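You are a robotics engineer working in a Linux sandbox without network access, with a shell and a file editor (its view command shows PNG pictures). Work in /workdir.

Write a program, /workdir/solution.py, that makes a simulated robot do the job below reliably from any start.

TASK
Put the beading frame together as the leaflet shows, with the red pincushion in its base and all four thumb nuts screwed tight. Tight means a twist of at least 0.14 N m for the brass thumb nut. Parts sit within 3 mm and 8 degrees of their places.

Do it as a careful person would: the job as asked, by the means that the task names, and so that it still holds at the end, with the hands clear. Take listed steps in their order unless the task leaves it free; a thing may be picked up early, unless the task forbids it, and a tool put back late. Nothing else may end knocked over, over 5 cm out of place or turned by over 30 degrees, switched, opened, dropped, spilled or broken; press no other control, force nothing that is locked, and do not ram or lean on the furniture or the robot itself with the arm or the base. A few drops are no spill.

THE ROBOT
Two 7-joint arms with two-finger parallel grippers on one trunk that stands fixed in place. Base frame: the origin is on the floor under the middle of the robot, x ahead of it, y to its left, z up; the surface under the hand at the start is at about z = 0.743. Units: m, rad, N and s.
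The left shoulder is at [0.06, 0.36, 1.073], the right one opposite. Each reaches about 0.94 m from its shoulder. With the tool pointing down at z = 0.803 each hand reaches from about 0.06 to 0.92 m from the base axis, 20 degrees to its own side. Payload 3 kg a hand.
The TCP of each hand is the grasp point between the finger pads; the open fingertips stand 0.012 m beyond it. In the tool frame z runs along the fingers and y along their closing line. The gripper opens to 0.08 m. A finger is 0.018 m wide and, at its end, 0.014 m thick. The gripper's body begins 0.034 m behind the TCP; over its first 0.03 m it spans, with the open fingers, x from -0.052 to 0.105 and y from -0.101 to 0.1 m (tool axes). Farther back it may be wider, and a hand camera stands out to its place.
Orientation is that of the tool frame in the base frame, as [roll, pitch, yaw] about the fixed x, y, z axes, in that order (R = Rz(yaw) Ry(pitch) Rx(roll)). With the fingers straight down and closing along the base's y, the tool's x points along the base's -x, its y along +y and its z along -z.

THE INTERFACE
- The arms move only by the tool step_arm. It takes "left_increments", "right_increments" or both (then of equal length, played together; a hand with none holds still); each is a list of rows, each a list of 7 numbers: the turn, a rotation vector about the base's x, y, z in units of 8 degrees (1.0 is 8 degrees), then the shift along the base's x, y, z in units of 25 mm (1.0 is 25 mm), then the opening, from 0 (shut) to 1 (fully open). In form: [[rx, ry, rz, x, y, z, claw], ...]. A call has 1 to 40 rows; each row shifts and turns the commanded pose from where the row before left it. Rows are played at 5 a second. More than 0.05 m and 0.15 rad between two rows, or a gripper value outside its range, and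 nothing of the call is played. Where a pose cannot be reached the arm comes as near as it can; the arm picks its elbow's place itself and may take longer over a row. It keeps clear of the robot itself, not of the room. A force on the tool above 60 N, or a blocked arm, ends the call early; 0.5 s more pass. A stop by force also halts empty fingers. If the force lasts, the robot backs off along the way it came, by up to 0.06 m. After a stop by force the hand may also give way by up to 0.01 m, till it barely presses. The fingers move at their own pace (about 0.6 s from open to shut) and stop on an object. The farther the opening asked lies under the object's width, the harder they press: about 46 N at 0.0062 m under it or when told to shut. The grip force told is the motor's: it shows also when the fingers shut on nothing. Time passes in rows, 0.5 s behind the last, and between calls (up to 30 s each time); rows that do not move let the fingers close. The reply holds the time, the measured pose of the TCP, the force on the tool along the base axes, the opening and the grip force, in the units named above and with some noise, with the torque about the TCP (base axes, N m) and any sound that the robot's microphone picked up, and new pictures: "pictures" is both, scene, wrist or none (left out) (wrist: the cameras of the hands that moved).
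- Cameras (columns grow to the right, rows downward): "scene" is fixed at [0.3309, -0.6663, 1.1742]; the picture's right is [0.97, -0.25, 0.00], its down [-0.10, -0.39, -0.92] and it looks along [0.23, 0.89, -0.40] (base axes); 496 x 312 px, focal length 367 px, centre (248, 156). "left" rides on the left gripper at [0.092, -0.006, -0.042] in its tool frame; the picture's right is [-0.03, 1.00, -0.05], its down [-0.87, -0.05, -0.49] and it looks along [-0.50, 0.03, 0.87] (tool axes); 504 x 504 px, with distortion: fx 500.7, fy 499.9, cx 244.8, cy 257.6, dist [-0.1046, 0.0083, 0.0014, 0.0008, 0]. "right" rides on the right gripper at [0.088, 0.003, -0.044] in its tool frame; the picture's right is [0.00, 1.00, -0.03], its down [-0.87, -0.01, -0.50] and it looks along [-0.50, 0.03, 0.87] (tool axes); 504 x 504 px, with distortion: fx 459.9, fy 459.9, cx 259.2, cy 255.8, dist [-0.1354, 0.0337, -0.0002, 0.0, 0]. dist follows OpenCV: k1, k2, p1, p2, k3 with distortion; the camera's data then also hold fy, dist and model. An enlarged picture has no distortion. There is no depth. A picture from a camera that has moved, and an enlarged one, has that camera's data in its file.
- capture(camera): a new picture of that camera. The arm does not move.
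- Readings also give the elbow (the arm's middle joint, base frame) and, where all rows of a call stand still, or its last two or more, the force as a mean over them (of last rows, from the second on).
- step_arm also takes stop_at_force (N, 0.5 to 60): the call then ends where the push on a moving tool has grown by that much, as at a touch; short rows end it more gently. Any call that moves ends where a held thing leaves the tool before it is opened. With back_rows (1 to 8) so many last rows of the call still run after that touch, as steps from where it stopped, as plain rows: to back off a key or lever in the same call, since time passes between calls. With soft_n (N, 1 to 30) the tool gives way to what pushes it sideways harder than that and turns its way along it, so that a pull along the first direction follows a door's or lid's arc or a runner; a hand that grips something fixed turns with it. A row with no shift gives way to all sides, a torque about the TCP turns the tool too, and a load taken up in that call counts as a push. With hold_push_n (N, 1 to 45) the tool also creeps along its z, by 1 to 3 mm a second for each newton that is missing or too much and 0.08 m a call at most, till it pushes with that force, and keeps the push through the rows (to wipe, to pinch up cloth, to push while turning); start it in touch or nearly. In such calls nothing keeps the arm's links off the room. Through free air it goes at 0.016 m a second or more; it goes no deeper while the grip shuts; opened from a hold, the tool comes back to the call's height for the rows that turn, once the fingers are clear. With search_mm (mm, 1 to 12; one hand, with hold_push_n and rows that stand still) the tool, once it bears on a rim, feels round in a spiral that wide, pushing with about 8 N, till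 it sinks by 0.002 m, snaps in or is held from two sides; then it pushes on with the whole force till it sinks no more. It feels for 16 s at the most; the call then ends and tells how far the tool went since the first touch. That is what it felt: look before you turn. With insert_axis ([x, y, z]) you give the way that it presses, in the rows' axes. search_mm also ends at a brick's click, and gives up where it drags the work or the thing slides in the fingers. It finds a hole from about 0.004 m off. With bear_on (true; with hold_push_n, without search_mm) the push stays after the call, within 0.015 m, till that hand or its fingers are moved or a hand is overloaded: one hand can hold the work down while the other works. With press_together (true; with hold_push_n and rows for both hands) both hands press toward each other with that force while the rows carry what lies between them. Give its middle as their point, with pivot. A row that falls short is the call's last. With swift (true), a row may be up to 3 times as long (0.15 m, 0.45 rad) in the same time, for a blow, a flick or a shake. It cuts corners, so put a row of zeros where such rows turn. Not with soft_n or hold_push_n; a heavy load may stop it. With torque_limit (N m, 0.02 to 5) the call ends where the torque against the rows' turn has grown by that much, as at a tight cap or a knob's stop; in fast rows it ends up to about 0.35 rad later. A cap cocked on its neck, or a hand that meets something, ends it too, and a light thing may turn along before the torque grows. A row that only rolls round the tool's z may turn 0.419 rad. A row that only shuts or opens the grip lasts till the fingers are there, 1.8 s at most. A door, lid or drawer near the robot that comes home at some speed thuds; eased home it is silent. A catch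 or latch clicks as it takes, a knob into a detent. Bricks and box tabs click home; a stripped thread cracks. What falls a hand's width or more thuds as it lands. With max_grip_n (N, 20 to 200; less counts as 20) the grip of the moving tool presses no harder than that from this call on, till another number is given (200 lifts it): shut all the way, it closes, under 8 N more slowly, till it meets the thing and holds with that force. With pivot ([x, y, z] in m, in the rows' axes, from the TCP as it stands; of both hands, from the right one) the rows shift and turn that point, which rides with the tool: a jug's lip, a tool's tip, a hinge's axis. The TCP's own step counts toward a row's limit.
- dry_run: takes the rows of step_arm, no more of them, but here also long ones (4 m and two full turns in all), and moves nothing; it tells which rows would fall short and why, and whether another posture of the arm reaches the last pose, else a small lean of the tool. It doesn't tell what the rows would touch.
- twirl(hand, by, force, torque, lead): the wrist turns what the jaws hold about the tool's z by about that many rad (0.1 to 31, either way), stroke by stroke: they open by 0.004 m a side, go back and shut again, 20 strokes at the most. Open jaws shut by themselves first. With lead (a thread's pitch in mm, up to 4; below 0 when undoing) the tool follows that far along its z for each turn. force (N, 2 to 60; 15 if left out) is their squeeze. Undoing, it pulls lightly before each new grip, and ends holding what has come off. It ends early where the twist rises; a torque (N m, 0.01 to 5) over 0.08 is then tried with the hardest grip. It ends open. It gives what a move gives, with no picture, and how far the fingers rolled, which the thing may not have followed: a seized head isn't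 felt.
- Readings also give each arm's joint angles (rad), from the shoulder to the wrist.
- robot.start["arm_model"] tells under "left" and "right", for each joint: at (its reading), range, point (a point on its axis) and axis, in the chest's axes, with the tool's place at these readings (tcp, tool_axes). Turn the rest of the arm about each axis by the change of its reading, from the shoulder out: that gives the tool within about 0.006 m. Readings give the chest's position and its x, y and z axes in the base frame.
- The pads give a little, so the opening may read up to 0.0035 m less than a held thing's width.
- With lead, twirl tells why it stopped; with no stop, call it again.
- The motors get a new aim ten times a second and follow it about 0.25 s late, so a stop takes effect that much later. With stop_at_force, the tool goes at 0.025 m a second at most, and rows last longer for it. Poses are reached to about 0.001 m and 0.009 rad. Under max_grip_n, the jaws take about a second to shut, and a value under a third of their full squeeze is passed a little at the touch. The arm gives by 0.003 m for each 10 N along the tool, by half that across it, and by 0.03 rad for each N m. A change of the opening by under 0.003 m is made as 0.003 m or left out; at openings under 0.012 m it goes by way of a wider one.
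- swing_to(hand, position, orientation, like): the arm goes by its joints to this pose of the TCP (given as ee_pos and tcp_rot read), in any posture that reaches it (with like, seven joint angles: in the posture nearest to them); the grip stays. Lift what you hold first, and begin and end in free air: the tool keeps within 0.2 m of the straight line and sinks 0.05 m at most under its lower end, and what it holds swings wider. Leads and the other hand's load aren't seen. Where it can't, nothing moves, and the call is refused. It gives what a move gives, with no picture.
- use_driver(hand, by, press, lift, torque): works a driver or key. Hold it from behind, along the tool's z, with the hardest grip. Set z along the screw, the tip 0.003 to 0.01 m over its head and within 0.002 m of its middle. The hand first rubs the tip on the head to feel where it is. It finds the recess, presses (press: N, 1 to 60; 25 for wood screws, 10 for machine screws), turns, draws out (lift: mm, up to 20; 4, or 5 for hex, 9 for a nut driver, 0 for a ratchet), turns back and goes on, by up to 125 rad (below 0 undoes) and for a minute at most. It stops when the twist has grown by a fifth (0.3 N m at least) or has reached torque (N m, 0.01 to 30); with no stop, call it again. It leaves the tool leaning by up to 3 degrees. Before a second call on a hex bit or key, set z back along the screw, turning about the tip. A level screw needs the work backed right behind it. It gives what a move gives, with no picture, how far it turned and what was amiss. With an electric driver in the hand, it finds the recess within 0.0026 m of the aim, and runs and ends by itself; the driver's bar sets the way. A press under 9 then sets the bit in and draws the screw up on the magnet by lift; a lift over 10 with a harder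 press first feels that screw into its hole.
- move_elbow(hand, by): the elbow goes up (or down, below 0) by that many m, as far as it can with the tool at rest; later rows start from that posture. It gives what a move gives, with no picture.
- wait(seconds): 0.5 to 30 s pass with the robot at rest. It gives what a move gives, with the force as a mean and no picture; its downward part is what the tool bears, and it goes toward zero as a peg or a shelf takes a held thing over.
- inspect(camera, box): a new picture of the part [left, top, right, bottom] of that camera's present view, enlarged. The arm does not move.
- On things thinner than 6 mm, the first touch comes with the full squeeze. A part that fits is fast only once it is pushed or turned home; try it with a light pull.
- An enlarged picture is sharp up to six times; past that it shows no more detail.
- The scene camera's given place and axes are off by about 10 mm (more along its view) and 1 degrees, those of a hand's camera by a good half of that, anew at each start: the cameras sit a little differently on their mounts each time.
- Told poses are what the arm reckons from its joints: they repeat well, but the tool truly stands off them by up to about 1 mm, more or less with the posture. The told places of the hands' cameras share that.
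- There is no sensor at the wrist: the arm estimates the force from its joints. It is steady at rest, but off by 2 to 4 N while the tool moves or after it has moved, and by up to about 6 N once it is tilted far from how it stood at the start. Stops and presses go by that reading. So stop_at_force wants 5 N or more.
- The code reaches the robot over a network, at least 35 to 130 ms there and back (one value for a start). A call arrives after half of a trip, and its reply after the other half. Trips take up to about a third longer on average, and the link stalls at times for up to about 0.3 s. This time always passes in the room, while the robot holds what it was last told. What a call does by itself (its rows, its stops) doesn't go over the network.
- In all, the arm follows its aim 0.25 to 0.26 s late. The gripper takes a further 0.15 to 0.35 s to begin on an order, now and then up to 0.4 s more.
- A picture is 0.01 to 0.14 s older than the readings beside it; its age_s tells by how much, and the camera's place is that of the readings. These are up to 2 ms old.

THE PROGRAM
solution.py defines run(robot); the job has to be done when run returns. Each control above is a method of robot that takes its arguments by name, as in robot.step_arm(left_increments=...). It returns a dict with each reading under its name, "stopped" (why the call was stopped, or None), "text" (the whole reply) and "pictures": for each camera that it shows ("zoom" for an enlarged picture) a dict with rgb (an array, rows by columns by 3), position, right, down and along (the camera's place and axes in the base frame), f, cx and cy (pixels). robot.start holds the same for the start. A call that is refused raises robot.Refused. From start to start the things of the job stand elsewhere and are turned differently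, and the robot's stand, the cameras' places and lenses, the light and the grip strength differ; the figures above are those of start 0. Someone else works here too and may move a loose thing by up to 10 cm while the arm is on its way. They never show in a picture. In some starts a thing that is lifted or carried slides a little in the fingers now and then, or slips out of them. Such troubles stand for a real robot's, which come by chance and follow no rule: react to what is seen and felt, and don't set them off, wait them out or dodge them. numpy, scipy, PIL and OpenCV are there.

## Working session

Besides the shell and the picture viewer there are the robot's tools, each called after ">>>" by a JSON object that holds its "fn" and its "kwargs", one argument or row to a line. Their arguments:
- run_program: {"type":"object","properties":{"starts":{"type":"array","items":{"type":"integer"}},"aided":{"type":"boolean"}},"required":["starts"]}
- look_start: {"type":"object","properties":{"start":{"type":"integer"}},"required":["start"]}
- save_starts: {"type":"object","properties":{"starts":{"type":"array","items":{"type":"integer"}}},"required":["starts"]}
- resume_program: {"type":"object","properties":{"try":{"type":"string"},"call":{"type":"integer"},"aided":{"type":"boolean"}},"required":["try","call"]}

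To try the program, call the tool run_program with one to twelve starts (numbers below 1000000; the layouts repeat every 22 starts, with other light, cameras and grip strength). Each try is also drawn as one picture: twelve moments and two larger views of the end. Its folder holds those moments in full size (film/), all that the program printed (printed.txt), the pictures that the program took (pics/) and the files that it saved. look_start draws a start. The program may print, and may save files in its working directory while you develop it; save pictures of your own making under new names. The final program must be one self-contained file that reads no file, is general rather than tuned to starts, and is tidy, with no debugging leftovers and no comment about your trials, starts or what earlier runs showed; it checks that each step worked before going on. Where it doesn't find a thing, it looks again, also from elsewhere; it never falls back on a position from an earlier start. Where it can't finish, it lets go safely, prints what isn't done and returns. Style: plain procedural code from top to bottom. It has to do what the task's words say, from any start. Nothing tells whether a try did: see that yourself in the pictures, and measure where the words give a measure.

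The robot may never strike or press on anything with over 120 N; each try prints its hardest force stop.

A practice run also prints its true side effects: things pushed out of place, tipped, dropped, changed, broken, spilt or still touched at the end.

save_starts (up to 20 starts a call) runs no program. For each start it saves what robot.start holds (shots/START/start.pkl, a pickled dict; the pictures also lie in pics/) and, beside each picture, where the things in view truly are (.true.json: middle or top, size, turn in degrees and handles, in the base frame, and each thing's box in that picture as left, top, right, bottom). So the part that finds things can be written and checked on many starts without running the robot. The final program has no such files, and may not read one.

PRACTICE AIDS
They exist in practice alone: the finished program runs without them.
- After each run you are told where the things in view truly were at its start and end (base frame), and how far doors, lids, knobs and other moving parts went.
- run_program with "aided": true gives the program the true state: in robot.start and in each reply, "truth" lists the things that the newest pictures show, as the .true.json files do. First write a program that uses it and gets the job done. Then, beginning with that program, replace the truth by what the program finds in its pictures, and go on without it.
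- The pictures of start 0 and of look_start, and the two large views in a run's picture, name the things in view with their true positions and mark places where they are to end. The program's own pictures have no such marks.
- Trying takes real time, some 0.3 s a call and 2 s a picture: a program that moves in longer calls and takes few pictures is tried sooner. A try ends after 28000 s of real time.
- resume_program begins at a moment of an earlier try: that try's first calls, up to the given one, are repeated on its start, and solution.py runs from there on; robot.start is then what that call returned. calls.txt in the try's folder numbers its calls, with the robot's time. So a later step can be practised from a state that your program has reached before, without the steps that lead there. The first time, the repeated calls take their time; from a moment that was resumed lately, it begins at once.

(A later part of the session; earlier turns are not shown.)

```bash
cd /workdir && wc -l src/*.py dev/*.py && cat build.sh
```

```text
   94 src/10_base.py
  105 src/15_shapes.py
  139 src/20_arm.py
  140 src/30_cam.py
  201 src/40_fit.py
   83 src/50_relief.py
  193 src/55_find.py
  170 src/60_room.py
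  165 src/65_plan.py
  275 src/70_act.py
   42 src/90_main.py
   54 dev/collect.py
   73 dev/exp1.py
   48 dev/log.py
   16 dev/run1.py
   29 dev/t1.py
 1827 total
#!/bin/bash
cd /workdir; cat src/*.py "$@" > solution.py; python3 -m py_compile solution.py
```

```bash
cd /workdir && cat src/10_base.py src/15_shapes.py src/20_arm.py
```

```text
"""Assembles the beading frame: pincushion, four legs, two slats, two rollers, four thumb nuts."""
import itertools

import cv2
import numpy as np
from scipy import ndimage
from scipy.fft import fft2, ifft2
from scipy.optimize import least_squares, linear_sum_assignment
from scipy.spatial.transform import Rotation

HANDS = ("left", "right")
OTHER = {"left": "right", "right": "left"}
SIDE = {"left": 1.0, "right": -1.0}
X, Y, Z = np.eye(3)
DOWN = np.diag([-1.0, 1.0, -1.0])
MM = 0.001
DEG = np.pi / 180
NOMINAL_TABLE = 0.743


# ---------------------------------------------------------------- poses (4 x 4 matrices)

def unit(v):
    return v / np.maximum(np.linalg.norm(v, axis=-1, keepdims=True), 1e-12)


def length(v):
    return np.linalg.norm(v, axis=-1)


def dot(a, b):
    return (a * b).sum(-1)


def wrap(angle, period=2 * np.pi):
    return (angle + period / 2) % period - period / 2


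def turn(vector):
    return Rotation.from_rotvec(vector).as_matrix()


def turn_vector(rot):
    return Rotation.from_matrix(rot).as_rotvec()


def turn_between(a, b):
    axis = np.cross(a, b)
    return unit(axis) * np.arctan2(length(axis), dot(a, b))


def pose(place=(0, 0, 0), rot=np.eye(3)):
    place, rot = np.asarray(place, float), np.asarray(rot, float)
    out = np.zeros(np.broadcast_shapes(place.shape[:-1], rot.shape[:-2]) + (4, 4))
    out[..., :3, :3], out[..., :3, 3], out[..., 3, 3] = rot, place, 1
    return out


def place_of(frame):
    return frame[..., :3, 3]


def rot_of(frame):
    return frame[..., :3, :3]


def inverse(frame):
    return np.linalg.inv(frame)


def shifted(frame, by):
    return pose(place_of(frame) + by, rot_of(frame))


def nudged(frame, change):
    """The frame after a small turn and shift in its own axes."""
    return frame @ pose(change[..., 3:6], turn(change[..., :3]))


def rotate(frame, vectors):
    return vectors @ np.swapaxes(rot_of(frame), -1, -2)


def apply(frame, points):
    points = np.asarray(points, float)
    if points.ndim == 1:
        return rot_of(frame) @ points + place_of(frame)
    return rotate(frame, points) + place_of(frame)[..., None, :]


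def grid(*axes):
    return np.stack(np.meshgrid(*axes, indexing="ij"), -1).reshape(-1, len(axes))


# ---------------------------------------------------------------- shapes of the parts

# Millimetres at scale 1. Solids are (form, middle, half sizes). A "rod" runs along x; a "post" runs
# along z and has its lower and upper radius for half sizes.
# Holes are (form, middle of the rim, half width, side that it opens to).
DRAWINGS = {
    "base": {"solids": [("box", (0, 0, -13), (120, 90, 13))],
             "holes": [("box", (0, 0, 0), 5.7, 1)] + [("box", (x, y, 0), 6.6, 1) for x in (-95, 95) for y in (-65, 65)]},
    "leg": {"solids": [("box", (0, 0, 30), (9.8, 9.8, 29.8)), ("box", (0, 0, -8), (6, 6, 8)),
                       ("post", (0, 0, 73.5), (3, 3, 13.7)), ("post", (0, 0, 87.6), (3, 2.2, 0.4))],
            "holes": []},
    "slat": {"solids": [("box", (0, 0, 0), (83, 12, 5))],
             "holes": [("post", (x, 0, 5 * side), 3.8, side) for x in (-65, 65) for side in (-1, 1)]},
    "roller": {"solids": [("rod", (0, 0, 0), (75, 11.5, 11.5))] + [("box", (x, 0, 0), (20, 11, 6)) for x in (-95, 95)],
               "holes": [("post", (x, 0, 6 * side), 3.8, side) for x in (-95, 95) for side in (-1, 1)]},
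    "nut": {"solids": [("post", (0, 0, 1.25), (13, 13, 4.75)), ("post", (0, 0, 6.5), (13, 12.05, 0.5)),
                       ("post", (0, 0, -5.25), (9, 13, 1.75))],
            "holes": [("post", (0, 0, -7), 4.1, -1)]},
    "cushion": {"solids": [("ball", (0, 0, 19.2), (21.7, 21.7, 14.3)), ("post", (0, 0, 4), (15, 16.3, 4)),
                           ("post", (0, 0, -7.5), (5, 5, 7.5)), ("post", (0, 0, 33.3), (5.1, 5.1, 0.3))],
                "holes": []},
}
CORNER, OUTLINE, RIM = 0, 1, 2


def ring(count, phase=0.0):
    angles = (np.arange(count) + phase) * 2 * np.pi / count
    return np.c_[np.cos(angles), np.sin(angles), np.zeros(count)]


def spread(half):
    count = int(np.clip(half / 1.5, min(5, half + 0.5), 24))
    return ((np.arange(count) + 1) / (count + 1) * 2 - 1)[:, None] * half


def solid_edges(form, half):
    """Samples of a solid's edges: point, direction, the normals of both faces, and the kind of edge."""
    if form == "box":
        for axis, one, two in itertools.product(range(3), (-1, 1), (-1, 1)):
            along, first, second = np.roll(np.eye(3), -axis, axis=0) * [[1], [one], [two]]
            yield (first + second) * half + spread(half[axis]) * along, along, first, second, CORNER
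    elif form == "post":
        lower, upper, height = half
        out, slope = ring(int(np.clip(upper * 3, 16, 36))), Z * (lower - upper) / (2 * height)
        yield out * upper + Z * height, np.cross(Z, out), out if height > 1 else Z, Z, CORNER
        if height > 1:
            yield out * lower - Z * height, np.cross(Z, out), unit(out + slope), -Z, CORNER
            for level in spread(height):
                yield (ring(32) * np.interp(level, [-height, height], [lower, upper]) + level * Z, Z,
                       ring(32, -0.5) + slope, ring(32, 0.5) + slope, OUTLINE)
    elif form == "rod":
        for *vectors, kind in solid_edges("post", np.roll(half, -1)):
            yield *(np.roll(v, 1, axis=-1) for v in vectors), kind
    else:
        def globe(latitude, phase=0.0):
            return ring(24, phase) * np.cos(latitude * DEG) + Z * np.sin(latitude * DEG)
        for level in range(-75, 76, 15):
            for first, second in ((globe(level, -0.5), globe(level, 0.5)), (globe(level - 7.5), globe(level + 7.5))):
                yield globe(level) * half, np.zeros(3), unit(first / half), unit(second / half), OUTLINE


def hole_edges(form, half, side):
    if form == "box":
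        for out in ring(4):
            yield out * half + spread(half) * np.cross(Z, out), np.cross(side * Z, out), side * Z, side * Z, RIM
    else:
        yield ring(20) * half, np.cross(side * Z, ring(20)), side * Z, side * Z, RIM


def skin_points(solids):
    """Points close together on the surface of the solids."""
    points = np.vstack([middle + grid(*(np.linspace(-size, size, int(size / 0.0007) + 2) for size in half)) for _, middle, half in solids])
    return points[abs(distance_to(solids, points) + 0.0006) < 0.0007]


def make_shape(drawing, scale, skin=False):
    samples = []
    for form, middle, half in drawing["solids"]:
        samples += [(middle, *edge) for edge in solid_edges(form, np.array(half, float))]
    for form, middle, half, side in drawing["holes"]:
        samples += [(middle, *edge) for edge in hole_edges(form, half, side)]
    rows = np.vstack([np.hstack(np.broadcast_arrays((point + middle) * scale * MM, *rest)) for middle, point, *rest in samples])
    solids = [(form, np.array(middle) * scale * MM, np.array(half) * scale * MM) for form, middle, half in drawing["solids"]]
    return {"solids": solids, "skin": skin_points(solids) if skin else None, "points": rows[:, :3],
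            "directions": rows[:, 3:6], "normals": (rows[:, 6:9], rows[:, 9:12]), "kinds": rows[:, 12]}


def distance_to(solids, points):
    """Signed distance of points, given in the solids' own frame, from the nearest of the solids."""
    nearest = np.full(points.shape[:-1], np.inf)
    for form, middle, half in solids:
        x, y, z = np.moveaxis(abs(points - middle), -1, 0)
        if form == "box":
            gaps = [x - half[0], y - half[1], z - half[2]]
        elif form == "post":
            gaps = [np.hypot(x, y) - np.interp(points[..., 2] - middle[2], [-half[2], half[2]], half[:2]), z - half[2]]
        elif form == "rod":
            gaps = [x - half[0], np.hypot(y, z) - half[2]]
        else:
            gaps = [length(points - middle) * (1 - 1 / (length((points - middle) / half) + 1e-9))]
        outside = np.sqrt(sum(np.maximum(gap, 0) ** 2 for gap in gaps))
        nearest = np.minimum(nearest, outside + np.minimum(np.max(gaps, axis=0), 0))
    return nearest


# ---------------------------------------------------------------- the arms

UPPER_ARM, FOREARM, FOREARM_BEND = 0.3266, 0.3928, 0.2116
WRIST_OFFSET, TOOL_LENGTH = 0.088, 0.207
LONGEST_SPAN = 0.71
ROLL_RANGE = (-3.55, 1.98)
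FULL_OPENING = 0.08


def shoulder(hand):
    return np.array([0.06, 0.36 * SIDE[hand], 1.073])


def arm_shape(hand, tip, along):
    """Elbow, wrist, forearm direction and wrist offset direction of an arm that keeps its elbow up."""
    flange = tip - TOOL_LENGTH * along
    forearm = unit((flange - shoulder(hand)) * [1, 1, 0]) - 0.35 * Z
    for _ in range(5):
        outward = unit(forearm - dot(forearm, along)[..., None] * along)
        wrist = flange - WRIST_OFFSET * outward
        line = unit(wrist - shoulder(hand))
        span = np.clip(length(wrist - shoulder(hand)), 0.1, UPPER_ARM + FOREARM - 1e-6)[..., None]
        part = (span ** 2 + UPPER_ARM ** 2 - FOREARM ** 2) / (2 * span)
        elbow = shoulder(hand) + part * line + np.sqrt(UPPER_ARM ** 2 - part ** 2) * unit(Z - line * line[..., 2:])
        link = unit(wrist - elbow)
        forearm = np.cos(FOREARM_BEND) * link - np.sin(FOREARM_BEND) * unit(Z - link * link[..., 2:])
    return elbow, wrist, forearm, outward


def wrist_roll(hand, tool):
    """The angle of the last joint at that tool pose."""
    along, back = tool[..., :3, 2], -tool[..., :3, 0]
    outward = arm_shape(hand, place_of(tool), along)[3]
    angle = SIDE[hand] * np.arctan2(dot(np.cross(back, outward), along), dot(back, outward))
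    return wrap(angle - np.mean(ROLL_RANGE)) + np.mean(ROLL_RANGE)


def rolled(hand, tip, along, roll):
    """The tool pose with that tip, direction and angle of the last joint."""
    outward = arm_shape(hand, tip, along)[3]
    across = SIDE[hand] * np.sin(roll) * np.cross(along, outward) - np.cos(roll) * outward
    return pose(tip, np.stack([across, np.cross(along, across), along], -1))


def strain(hand, tool):
    """0 where the arm reaches the tool pose with ease, 1 or more where it does not reach it."""
    along = tool[..., :3, 2]
    _, wrist, forearm, _ = arm_shape(hand, place_of(tool), along)
    span = length(wrist - shoulder(hand))
    radius = length((wrist - shoulder(hand))[..., :2])
    bend = np.arccos(np.clip(dot(forearm, along), -1, 1))
    roll = abs(wrist_roll(hand, tool) - np.mean(ROLL_RANGE)) - np.ptp(ROLL_RANGE) / 2
    return np.max([1 + (span - LONGEST_SPAN) / 0.05, (0.30 - radius) / 0.08, (0.55 - bend) / 0.25, 1 + roll / 0.3, 0 * span], axis=0)


def tool_path(hand, start, end):
    """Tool poses along the straight line, turning the way that keeps the last joint in its range."""
    rolls = wrist_roll(hand, start), wrist_roll(hand, end)
    shift = place_of(end) - place_of(start)
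    twist = turn_vector(rot_of(end) @ rot_of(start).T)
    steps = int(max(length(shift) / 0.035, length(twist) / 0.11, abs(rolls[1] - rolls[0]) / 0.11)) + 1
    share = np.linspace(0, 1, steps + 1)[1:, None]
    tips = place_of(start) + share * shift
    if abs(rolls[1] - rolls[0]) < 1.0:
        return pose(tips, turn(share * twist) @ rot_of(start))
    along = turn(share * turn_between(start[:3, 2], end[:3, 2])) @ start[:3, 2]
    return rolled(hand, tips, along, rolls[0] + share * (rolls[1] - rolls[0]))


def joint_axes(job, hand):
    """Direction and a point of each joint's axis as the arm stands now."""
    model, chain, axes = job["now"]["arm_model"][hand], pose(job["now"]["chest position"]), []
    for axis, point, change in zip(unit(np.array(model["axis"])), np.array(model["point"]),
                                   np.subtract(job["now"][hand + "_joint angles"], model["at"])):
        axes.append((rotate(chain, axis), apply(chain, point)))
        chain = chain @ pose(point, turn(axis * change)) @ pose(-point)
    return axes


def call(job, control, **arguments):
    reply = getattr(job["robot"], control)(**arguments)
    job["now"].update(reply)
    job["at_rest"] = control in ("wait", "inspect")
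    return reply


def tool_pose(job, hand):
    now = job["now"]
    return pose(now[hand + "_ee_pos"], Rotation.from_euler("xyz", now[hand + "_tcp_rot"]).as_matrix())


def holding(job, hand):
    return job["held"] if job["held"] and job["held"]["hand"] == hand else None


def follow(job, hand, path, **options):
    """Plays the tool poses as rows. Tells whether a stop that the options ask for ended the move."""
    rows, last = [], job["aim"][hand]
    for tool in path:
        twist, shift = turn_vector(rot_of(tool) @ rot_of(last).T), place_of(tool) - place_of(last)
        parts = int(max(length(twist) / 0.135, length(shift) / 0.045)) + 1
        rows += [[*(twist / (8 * DEG) / parts), *(shift / 0.025 / parts), job["opening"][hand] / FULL_OPENING]] * parts
        last = tool
    for first in range(0, len(rows), 40):
        stopped = call(job, "step_arm", **{hand + "_increments": np.array(rows[first:first + 40]).tolist()}, **options)["stopped"]
        if stopped:
            break
    reached = tool_pose(job, hand)
    astray = length(place_of(reached) - place_of(last)) > 0.006 or length(turn_vector(rot_of(reached) @ rot_of(last).T)) > 0.06
    job["aim"][hand] = reached if stopped or astray or "hold_push_n" in options else last
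    if holding(job, hand) and job["now"][hand + "_grip_width"] < 0.5 * job["held"]["width"]:
        raise RuntimeError(f"the {job['held']['kind']} left the fingers")
    if (stopped or astray) and not options.keys() & {"stop_at_force", "torque_limit", "hold_push_n"}:
        raise RuntimeError(f"the {hand} hand did not get there: {stopped or 'out of reach'}")
    return bool(stopped)


def move(job, hand, tool, **options):
    return follow(job, hand, tool_path(hand, job["aim"][hand], tool), **options)




def settle(job, hand, tool, tolerance=0.3 * MM, **options):
    """Moves to the pose and takes out the sideways error that friction in the joints leaves."""
    for _ in range(6):
        if move(job, hand, tool, **options):
            return True
        reached = tool_pose(job, hand)
        shift, twist = place_of(reached) - place_of(tool), turn_vector(rot_of(reached) @ rot_of(tool).T)
        if length(shift[:2]) < tolerance and abs(twist[2]) < tolerance / 0.08:
            break
        job["aim"][hand] = pose(place_of(tool) + 0.6 * shift, turn(0.5 * twist) @ rot_of(tool))
    return False


def set_opening(job, hand, opening, **options):
    job["opening"][hand] = min(opening, FULL_OPENING)
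    follow(job, hand, [job["aim"][hand]], **options)
```

```bash
cd /workdir && cat src/30_cam.py src/40_fit.py
```

```text
# ---------------------------------------------------------------- cameras

def told_frame(picture):
    left, _, right = np.linalg.svd(np.array([picture["right"], picture["down"], picture["along"]]).T)
    return pose(picture["position"], left @ right)


def camera_in_tool(job, hand):
    told = np.mean(job["told_mounts"][hand], axis=0)
    left, _, right = np.linalg.svd(rot_of(told))
    return pose(place_of(told), left @ right) @ job["mount_error"][hand]


def raw_pixels(job, hand, tool, points):
    """Where the points lie in the hand camera's whole picture at that tool pose."""
    lens = job["lens"][hand]
    local = apply(inverse(tool @ camera_in_tool(job, hand)), points)
    flat = local[..., :2] / np.maximum(local[..., 2:], 0.01)
    radius = np.minimum(dot(flat, flat), 1.0)[..., None]
    k1, k2 = lens.get("dist", (0, 0))[:2]
    return flat * (1 + k1 * radius + k2 * radius ** 2) * lens["f"] + [lens["cx"], lens["cy"]]


def open_pixels(job, hand, view, tool, with_load=True):
    """1 for the pixels that neither the fingers nor their load cover, else 0."""
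    box = grid(*[(-1, 1)] * 3)
    aside = job["now"][hand + "_grip_width"] / 2
    blocks = [grid((-0.011, 0.011), side * np.array([aside, aside + 0.022]), (-0.034, 0.014)) for side in (-1, 1)]
    if with_load and (held := holding(job, hand)):
        blocks += [apply(held["frame"], middle + box * (half + 0.002)) for _, middle, half in job["shapes"][held["kind"]]["solids"]]
    mask = np.ones(view["rgb"].shape[:2], np.float32)
    for block in blocks:
        cv2.fillConvexPoly(mask, cv2.convexHull(np.int32(np.clip(project(view, apply(tool, block)), -3e4, 3e4))), 0)
    return mask


def picture(job, hand, points=None, of_load=False):
    """An undistorted picture from the hand's camera, enlarged to the points if there are any."""
    if not job["at_rest"]:
        call(job, "wait", seconds=0.8)
    size = np.array(job["lens"][hand]["rgb"].shape[1::-1])
    low, side = np.zeros(2), size.min()
    if points is not None:
        pixels = np.clip(raw_pixels(job, hand, tool_pose(job, hand), points), 0, size)
        side = np.clip(np.ptp(pixels, axis=0).max(), side / 5, side)
        low = np.clip((pixels.min(0) + pixels.max(0) - side) / 2, 0, size - side)
    shot = call(job, "inspect", camera=hand, box=[int(v) for v in (*low, *(low + side))])["pictures"]["zoom"]
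    told = told_frame(shot)
    job["told_mounts"][hand].append(inverse(tool_pose(job, hand)) @ told)
    view = {"rgb": np.asarray(shot["rgb"]), "hand": hand, "told": told, "frame": told @ job["mount_error"][hand],
            "f": shot["f"], "centre": np.array([shot["cx"], shot["cy"]]) - 0.5, "joints": joint_axes(job, hand)}
    return {**view, "open": open_pixels(job, hand, view, tool_pose(job, hand), not of_load)}


def project(view, points):
    local = (points - place_of(view["frame"])) @ rot_of(view["frame"])
    return local[..., :2] / np.maximum(local[..., 2:], 1e-3) * view["f"] + view["centre"]


def on_level(view, pixels, z):
    """Where the rays through the pixels meet the height z."""
    flat = (np.asarray(pixels, float) - view["centre"]) / view["f"]
    rays = rotate(view["frame"], np.concatenate([flat, np.ones_like(flat[..., :1])], -1))
    eye = place_of(view["frame"])
    return eye + rays * (z - eye[2]) / np.minimum(rays[..., 2:], -0.05)


def in_picture(view, pixels, margin=2):
    return np.all((pixels > margin) & (pixels < np.array(view["rgb"].shape[1::-1]) - 1 - margin), axis=-1)


def shows(view, points, margin=4):
    pixels = project(view, points)
    return in_picture(view, pixels, margin) & (sample(view["open"], pixels) > 0.5)


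def looking(job, hand, eye, target, roll=0.0):
    """The tool pose that puts the camera at eye, looking at the target."""
    along = unit(np.asarray(target, float) - eye)
    level = np.stack([np.cos(roll), np.sin(roll), np.zeros_like(roll)], -1)
    right = unit(np.cross(level, along))
    frame = pose(eye, np.stack(np.broadcast_arrays(right, np.cross(along, right), along), -1))
    return frame @ inverse(camera_in_tool(job, hand))


def park(job, hand):
    rest = pose([0.34, 0.37 * SIDE[hand], 1.2], DOWN)
    if length(place_of(job["aim"][hand]) - place_of(rest)) > 0.01:
        (travel if "maps" in job else move)(job, hand, rest)


def survey(job):
    """Overlapping pictures from high above, as far to each side of the base as the kit may lie."""
    views, best = [], (job["base"], None, 9.0) if "base" in job else (pose([0.68, 0, 0]), None, 0.0)
    for hand, extent in (("left", 0.33), ("right", 0.42)):
        park(job, OTHER[hand])
        park(job, hand)
        for index in range(8 if hand == "left" else 6):
            aside, farther = 0.10 + 0.07 * index, 0.6 * np.clip(best[0][0, 3] - 0.66, 0, 0.15)
            if index > 3 and (best[2] < 0.1 or aside > SIDE[hand] * best[0][1, 3] + extent):
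                break
            eye_x, eye_z, target_x = (0.42, 1.30, 0.55) if index % 2 else (0.56, 1.26, 0.74)
            eye = np.array([eye_x + farther, SIDE[hand] * aside, eye_z])
            move(job, hand, within_reach(hand, looking(job, hand, eye, [target_x + farther, SIDE[hand] * (0.03 + 0.09 * index), 0.74])))
            views.append(picture(job, hand))
            best = max(best, spot_base(views[-1]), key=lambda found: found[2])
    return views, best[0] if best[2] > 0.1 else None


def views_round_base(job, hand, base):
    """Pictures of the base from several sides, with the hand pointing at it and rolling about its own axis."""
    target, side, views = place_of(base), SIDE[hand], []
    corners = apply(base, grid([-0.125, 0.125], [-0.095, 0.095], [0]))
    leans = grid(np.linspace(-0.8, 0.8, 17), np.linspace(-0.8, 0.8, 17), [0])
    leans = leans[length(leans) <= 0.81]
    for distance, lean, rolls in ((0.31, (0, 0), (1.4, 0, -1.5, -3)), (0.33, (0.5, -0.3), (-2.2,)),
                                  (0.42, (0.4, 0.5), (-2.8, -0.8, 1.2)), (0.33, (-0.3, 0.5), (0,))):
        options = []
        for extra in (0, 0.04, 0.08, 0.12, 0.16):
            along = unit(leans - Z)
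            tips = target - (distance + extra) * along
            tools = np.array([rolled(hand, tips, along, roll) for roll in rolls])
            lowest = tips[:, 2] - 0.1 * length(along[:, :2]) + 0.03
            misfit = length(leans[:, :2] - np.multiply(lean, [1, -side])) + 3 * extra
            misfit += 10 * np.maximum(strain(hand, tools).max(0) - 0.8, 0) + 100 * np.maximum(1.05 - np.minimum(lowest, tips[:, 2] - 0.012), 0)
            options.append((misfit.min(), tools[:, misfit.argmin()]))
        for tool in min(options, key=lambda option: option[0])[1]:
            move(job, hand, tool)
            views.append(picture(job, hand, corners))
    return views


def new_job(robot):
    job = {"robot": robot, "now": dict(robot.start), "lens": dict(robot.start["pictures"]), "at_rest": True, "held": None,
           "mount_error": {hand: np.eye(4) for hand in HANDS}, "opening": {hand: FULL_OPENING for hand in HANDS}}
    job["aim"] = {hand: tool_pose(job, hand) for hand in HANDS}
    job["told_mounts"] = {hand: [inverse(job["aim"][hand]) @ told_frame(job["lens"][hand])] for hand in HANDS}
    return job


# ---------------------------------------------------------------- fitting shapes to the edges in pictures

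MIX = np.float32([[1 / 3, 1 / 3, 1 / 3], [1.3, -1.3, 0], [0.5, 0.5, -1]])


def shades(view, blur):
    """Brightness and two colour differences, blurred by about that many pixels."""
    level = int(np.clip(np.round(2 * np.log2(max(blur, 0.1) / 0.7)), 0, 7))
    cache = view.setdefault("shades", {})
    if level not in cache:
        cache[level] = cv2.GaussianBlur(view["rgb"].astype(np.float32) @ MIX.T, (0, 0), 0.7 * 2 ** (level / 2))
    return cache[level]


def sample(image, pixels):
    flat = pixels.reshape(-1, 2).astype(np.float32)
    rows = np.resize(flat, (len(flat) // 1024 + 1, 1024, 2))
    values = cv2.remap(image, rows, None, cv2.INTER_LINEAR, borderMode=cv2.BORDER_REPLICATE)
    return values.reshape((-1,) + image.shape[2:])[:len(flat)].reshape(pixels.shape[:-1] + image.shape[2:])


def hidden(points, eye, solids):
    """Whether the solids block the way from the points to the eye."""
    ways = np.multiply.outer(np.geomspace(1.2 * MM, 0.12, 26), unit(eye - points))
    return (distance_to(solids, points + ways) < -0.2 * MM).any(0)


def visible_edges(shape, frame, eye):
    """Edge samples that face the eye: their places, their sideways directions as seen from there, their kinds."""
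    eye = apply(inverse(frame), eye)
    sight = unit(eye - shape["points"])
    first, second = (dot(normal, sight) for normal in shape["normals"])
    keep = np.flatnonzero(np.where(shape["kinds"] == OUTLINE, first * second < 0, np.maximum(first, second) > 0.1))
    keep = keep[~hidden(shape["points"][keep], eye, shape["solids"])]
    across = np.where((shape["kinds"] == OUTLINE)[:, None], sum(shape["normals"]), np.cross(shape["directions"], sight))
    across = unit(across - dot(across, sight)[:, None] * sight)
    return apply(frame, shape["points"][keep]), rotate(frame, across[keep]), shape["kinds"][keep]


def measure_edges(view, points, across, kinds, reach):
    """How far sideways of each sample the picture shows an edge, and how plainly (0 to 1)."""
    pixel = np.median(length(points - place_of(view["frame"]))) / view["f"]
    reach = max(reach, 1.5 * pixel)
    blur = max(0.7 * pixel, reach / 7)
    offsets = np.linspace(-1.2, 1.2, 25) * reach
    along = unit(np.cross(across, points - place_of(view["frame"])))[:, None] * blur
    line = points[:, None] + across[:, None] * offsets[:, None]
    image = shades(view, blur / pixel)
    step = across[:, None] * blur
    a, b, c, d = (sample(image, project(view, line + i * step + j * along)) for i in (-1, 1) for j in (-1, 1))
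    change, drift = (c + d - a - b) / 2, (b + d - a - c) / 2
    strength = np.where((kinds == RIM)[:, None], change[..., 0], length(change)) - 0.7 * length(drift)
    before, middle, after = strength[:, :-2], strength[:, 1:-1], strength[:, 2:]
    plain = np.where((middle >= before) & (middle > after), np.maximum(middle, 0), 0)
    plain = plain ** 2 / (plain ** 2 + 7.0 ** 2)
    best = np.arange(len(points)), (plain * np.maximum(middle, 0) ** 0.25 * np.exp(-(offsets[1:-1] / reach) ** 2)).argmax(1)
    fine = (after[best] - before[best]) / np.maximum(2 * (2 * middle[best] - before[best] - after[best]), 1e-6)
    return offsets[1:-1][best[1]] + np.clip(fine, -0.5, 0.5) * 0.1 * reach, plain[best], pixel


def collect_edges(views, shape, frame, reach, covers=()):
    """Per view: (view, places, sideways directions, offsets, plainness, pixel size) of the shape's edges."""
    found = []
    for view in views:
        eye = place_of(view["frame"])
        points, across, kinds = visible_edges(shape, frame, eye)
        keep = shows(view, points)
        for solids, where in covers:
            keep[keep] = ~hidden(apply(inverse(where), points[keep]), apply(inverse(where), eye), solids)
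        if keep.sum() > 5:
            found.append((view, points[keep], across[keep], *measure_edges(view, points[keep], across[keep], kinds[keep], reach)))
    return found


def robust_step(rows, offsets, weights, noise, slack, drift):
    """Least squares that discounts outliers and keeps drift + step within about slack."""
    step = np.zeros(rows.shape[1])
    for widen in (3, 2, 1, 1):
        trust = weights / noise ** 2 / (1 + ((offsets - rows @ step) / (widen * noise)) ** 2) ** 2 / 6
        step = np.linalg.solve(rows.T @ (rows * trust[:, None]) + np.diag(slack ** -2.0),
                               rows.T @ (trust * offsets) - drift / slack ** 2)
    return step


def motion_rows(points, across, frame):
    """How a turn and shift of the frame, in its own axes, moves each point sideways."""
    return np.c_[np.cross(points - place_of(frame), across) @ rot_of(frame), across @ rot_of(frame)]


def fit(views, shape, guess, reaches, slack, covers=(), pivot=np.eye(4)):
    """Refines a pose, by about slack in the pivot's axes. Gives it and the share of edges that the pictures confirm."""
    frame, drift = guess, np.zeros(6)
    for reach in reaches:
        found = collect_edges(views, shape, frame, reach * MM, covers)
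        if not found:
            return guess, 0.0
        points, across, offsets, plain = (np.concatenate([edges[k] for edges in found]) for k in (1, 2, 3, 4))
        noise = np.concatenate([np.full(len(edges[1]), max(0.3 * reach * MM, 0.5 * edges[5])) for edges in found])
        rows = motion_rows(points, across, frame @ pivot)
        step = robust_step(rows, offsets, plain, noise, np.asarray(slack), drift)
        frame, drift = nudged(frame @ pivot, step) @ inverse(pivot), drift + step
    return frame, float(np.mean(plain * np.exp(-0.5 * ((offsets - rows @ step) / (1.3 * noise)) ** 2)))


def peaks(image, spacing, count):
    rows, columns = np.nonzero(image == ndimage.maximum_filter(image, spacing))
    order = np.argsort(-image[rows, columns])[:count]
    return rows[order], columns[order]


def dark_spots(view, width, z, count=40):
    """Places of the small dark spots in a picture, taken to lie at height z, and their contrast."""
    blur = 0.3 * width * view["f"] * -view["frame"][2, 2] / (view["frame"][2, 3] - z)
    light = cv2.GaussianBlur(np.log(view["rgb"].astype(np.float32).mean(-1) + 12), (0, 0), 0.6 * blur)
    size = 2 * int(2.8 * blur + 1) + 1
    depth = cv2.morphologyEx(light, cv2.MORPH_BLACKHAT, np.ones((size, size), np.uint8))
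    for line in (np.ones((1, size)), np.ones((size, 1)), np.eye(size), np.eye(size)[::-1]):
        depth = np.minimum(depth, cv2.morphologyEx(light, cv2.MORPH_BLACKHAT, line.astype(np.uint8)))
    depth = cv2.GaussianBlur(depth, (0, 0), blur)
    rows, columns = peaks(depth, size, count)
    return on_level(view, np.c_[columns, rows], z), depth[rows, columns]


def spot_base(view):
    """A rough pose of the base from the pattern of its five sockets in one picture, and how plain that is."""
    spots, contrast = dark_spots(view, 12.5 * MM, NOMINAL_TABLE + 25 * MM)
    half_angle = np.arctan2(65, 95)
    best = None, None, 0.0
    for (middle, centre), (_, corner) in itertools.permutations(enumerate(spots), 2):
        arm = corner - centre
        if 0.092 < length(arm) < 0.135:
            other = turn(-2 * half_angle * Z) @ arm
            gaps = length(spots - (centre + np.array([arm, -arm, other, -other]))[:, None])
            members = [middle, *gaps.argmin(1)]
            score = np.sort(contrast[members])[:3].mean() * np.exp(-(gaps.min(1).max() / 0.006) ** 2)
            if score > best[2]:
                best = pose(centre, turn((np.arctan2(arm[1], arm[0]) - half_angle) * Z)), length(arm) / 0.1151, score
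    return best


def sight_sockets(view, base, scale):
    """Which of the base's sockets a picture shows, and where they are in the camera's frame."""
    sockets = np.array([hole[1] for hole in DRAWINGS["base"]["holes"]]) * MM * scale
    spots, contrast = dark_spots(view, 12.5 * MM, base[2, 3])
    misses = spots - apply(base, sockets)[:, None]
    merit = contrast * np.exp(-(length(misses) / 0.025) ** 2)
    seen = (merit.max(1) > 0.05) & in_picture(view, project(view, spots[merit.argmax(1)]), 15)
    if seen.sum() < 3:
        return None
    pixels = project(view, spots[merit.argmax(1)][seen])
    change = least_squares(lambda c: np.r_[(project(view, apply(nudged(base, c), sockets[seen])) - pixels).ravel(), 30 * c],
                           np.zeros(6)).x
    frame, score = fit([view], rims_only(make_shape(DRAWINGS["base"], scale)), nudged(base, change), (3, 2, 1, 1), [0.05] * 6)
    return (seen, apply(inverse(view["frame"]) @ frame, sockets[seen])) if score > 0.55 else None


def calibrate(job, views, base):
    """Finds how both hand cameras truly sit, the base's pose and the kit's scale from pictures of the base."""
    sockets, scale = np.array([hole[1] for hole in DRAWINGS["base"]["holes"]]) * MM, 0.965
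    sightings = [(view, *found) for view in views if (found := sight_sockets(view, base, scale))]
    if any(sum(view["hand"] == hand for view, *_ in sightings) < 5 for hand in HANDS):
        return False
    errors = {hand: np.eye(4) for hand in HANDS}
    # Unknowns: the base and its scale, each hand's camera mount and joint offsets, and a little jitter per picture.
    slack = np.r_[1e-6, 1e-6, [0.05] * 5, np.tile([0.02] * 6 + [0.0015] * 6, 2),
                  np.tile([0.0002] * 3 + [0.0001] * 3, len(sightings))]
    for noise in (20, 5, 3, 2, 2):
        rows, offsets = [], []
        for index, (view, seen, local) in enumerate(sightings):
            camera, first = view["told"] @ errors[view["hand"]], 7 + 12 * HANDS.index(view["hand"])
            points = apply(base, sockets[seen] * scale)
            for axis in rot_of(camera).T[:2]:
                across = unit(np.cross(rotate(camera, local), axis))
                block = np.zeros((len(points), len(slack)))
                block[:, :7] = np.c_[motion_rows(points, across, base), dot(points - place_of(base), across)]
                for column in (first, 31 + 6 * index):
                    block[:, column:column + 6] = -motion_rows(points, across, camera)
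                for joint, (direction, pivot) in enumerate(view["joints"][:6]):
                    block[:, first + 6 + joint] = -dot(np.cross(direction, points - pivot), across)
                rows.append(block)
                offsets.append(dot(apply(camera, local) - points, across))
        step = robust_step(np.vstack(rows), np.concatenate(offsets), 5000.0, noise * MM, slack, 0)
        errors = {hand: nudged(errors[hand], step[7 + 12 * k:13 + 12 * k]) for k, hand in enumerate(HANDS)}
        base, scale = nudged(base, step[:6]), scale * (1 + step[6])
    for view in views:
        view["frame"] = view["told"] @ errors[view["hand"]]
    job.update(mount_error=errors, base=base, scale=scale, table=base[2, 3] - 26 * MM * scale,
               shapes={kind: make_shape(drawing, scale, skin=True) for kind, drawing in DRAWINGS.items()})
    return True


def only(shape, keep):
    """The shape with some of its edge samples."""
    return {**shape, **{key: shape[key][keep] for key in ("points", "directions", "kinds")},
            "normals": tuple(normal[keep] for normal in shape["normals"])}


def rims_only(shape):
    return only(shape, shape["kinds"] == RIM)
```

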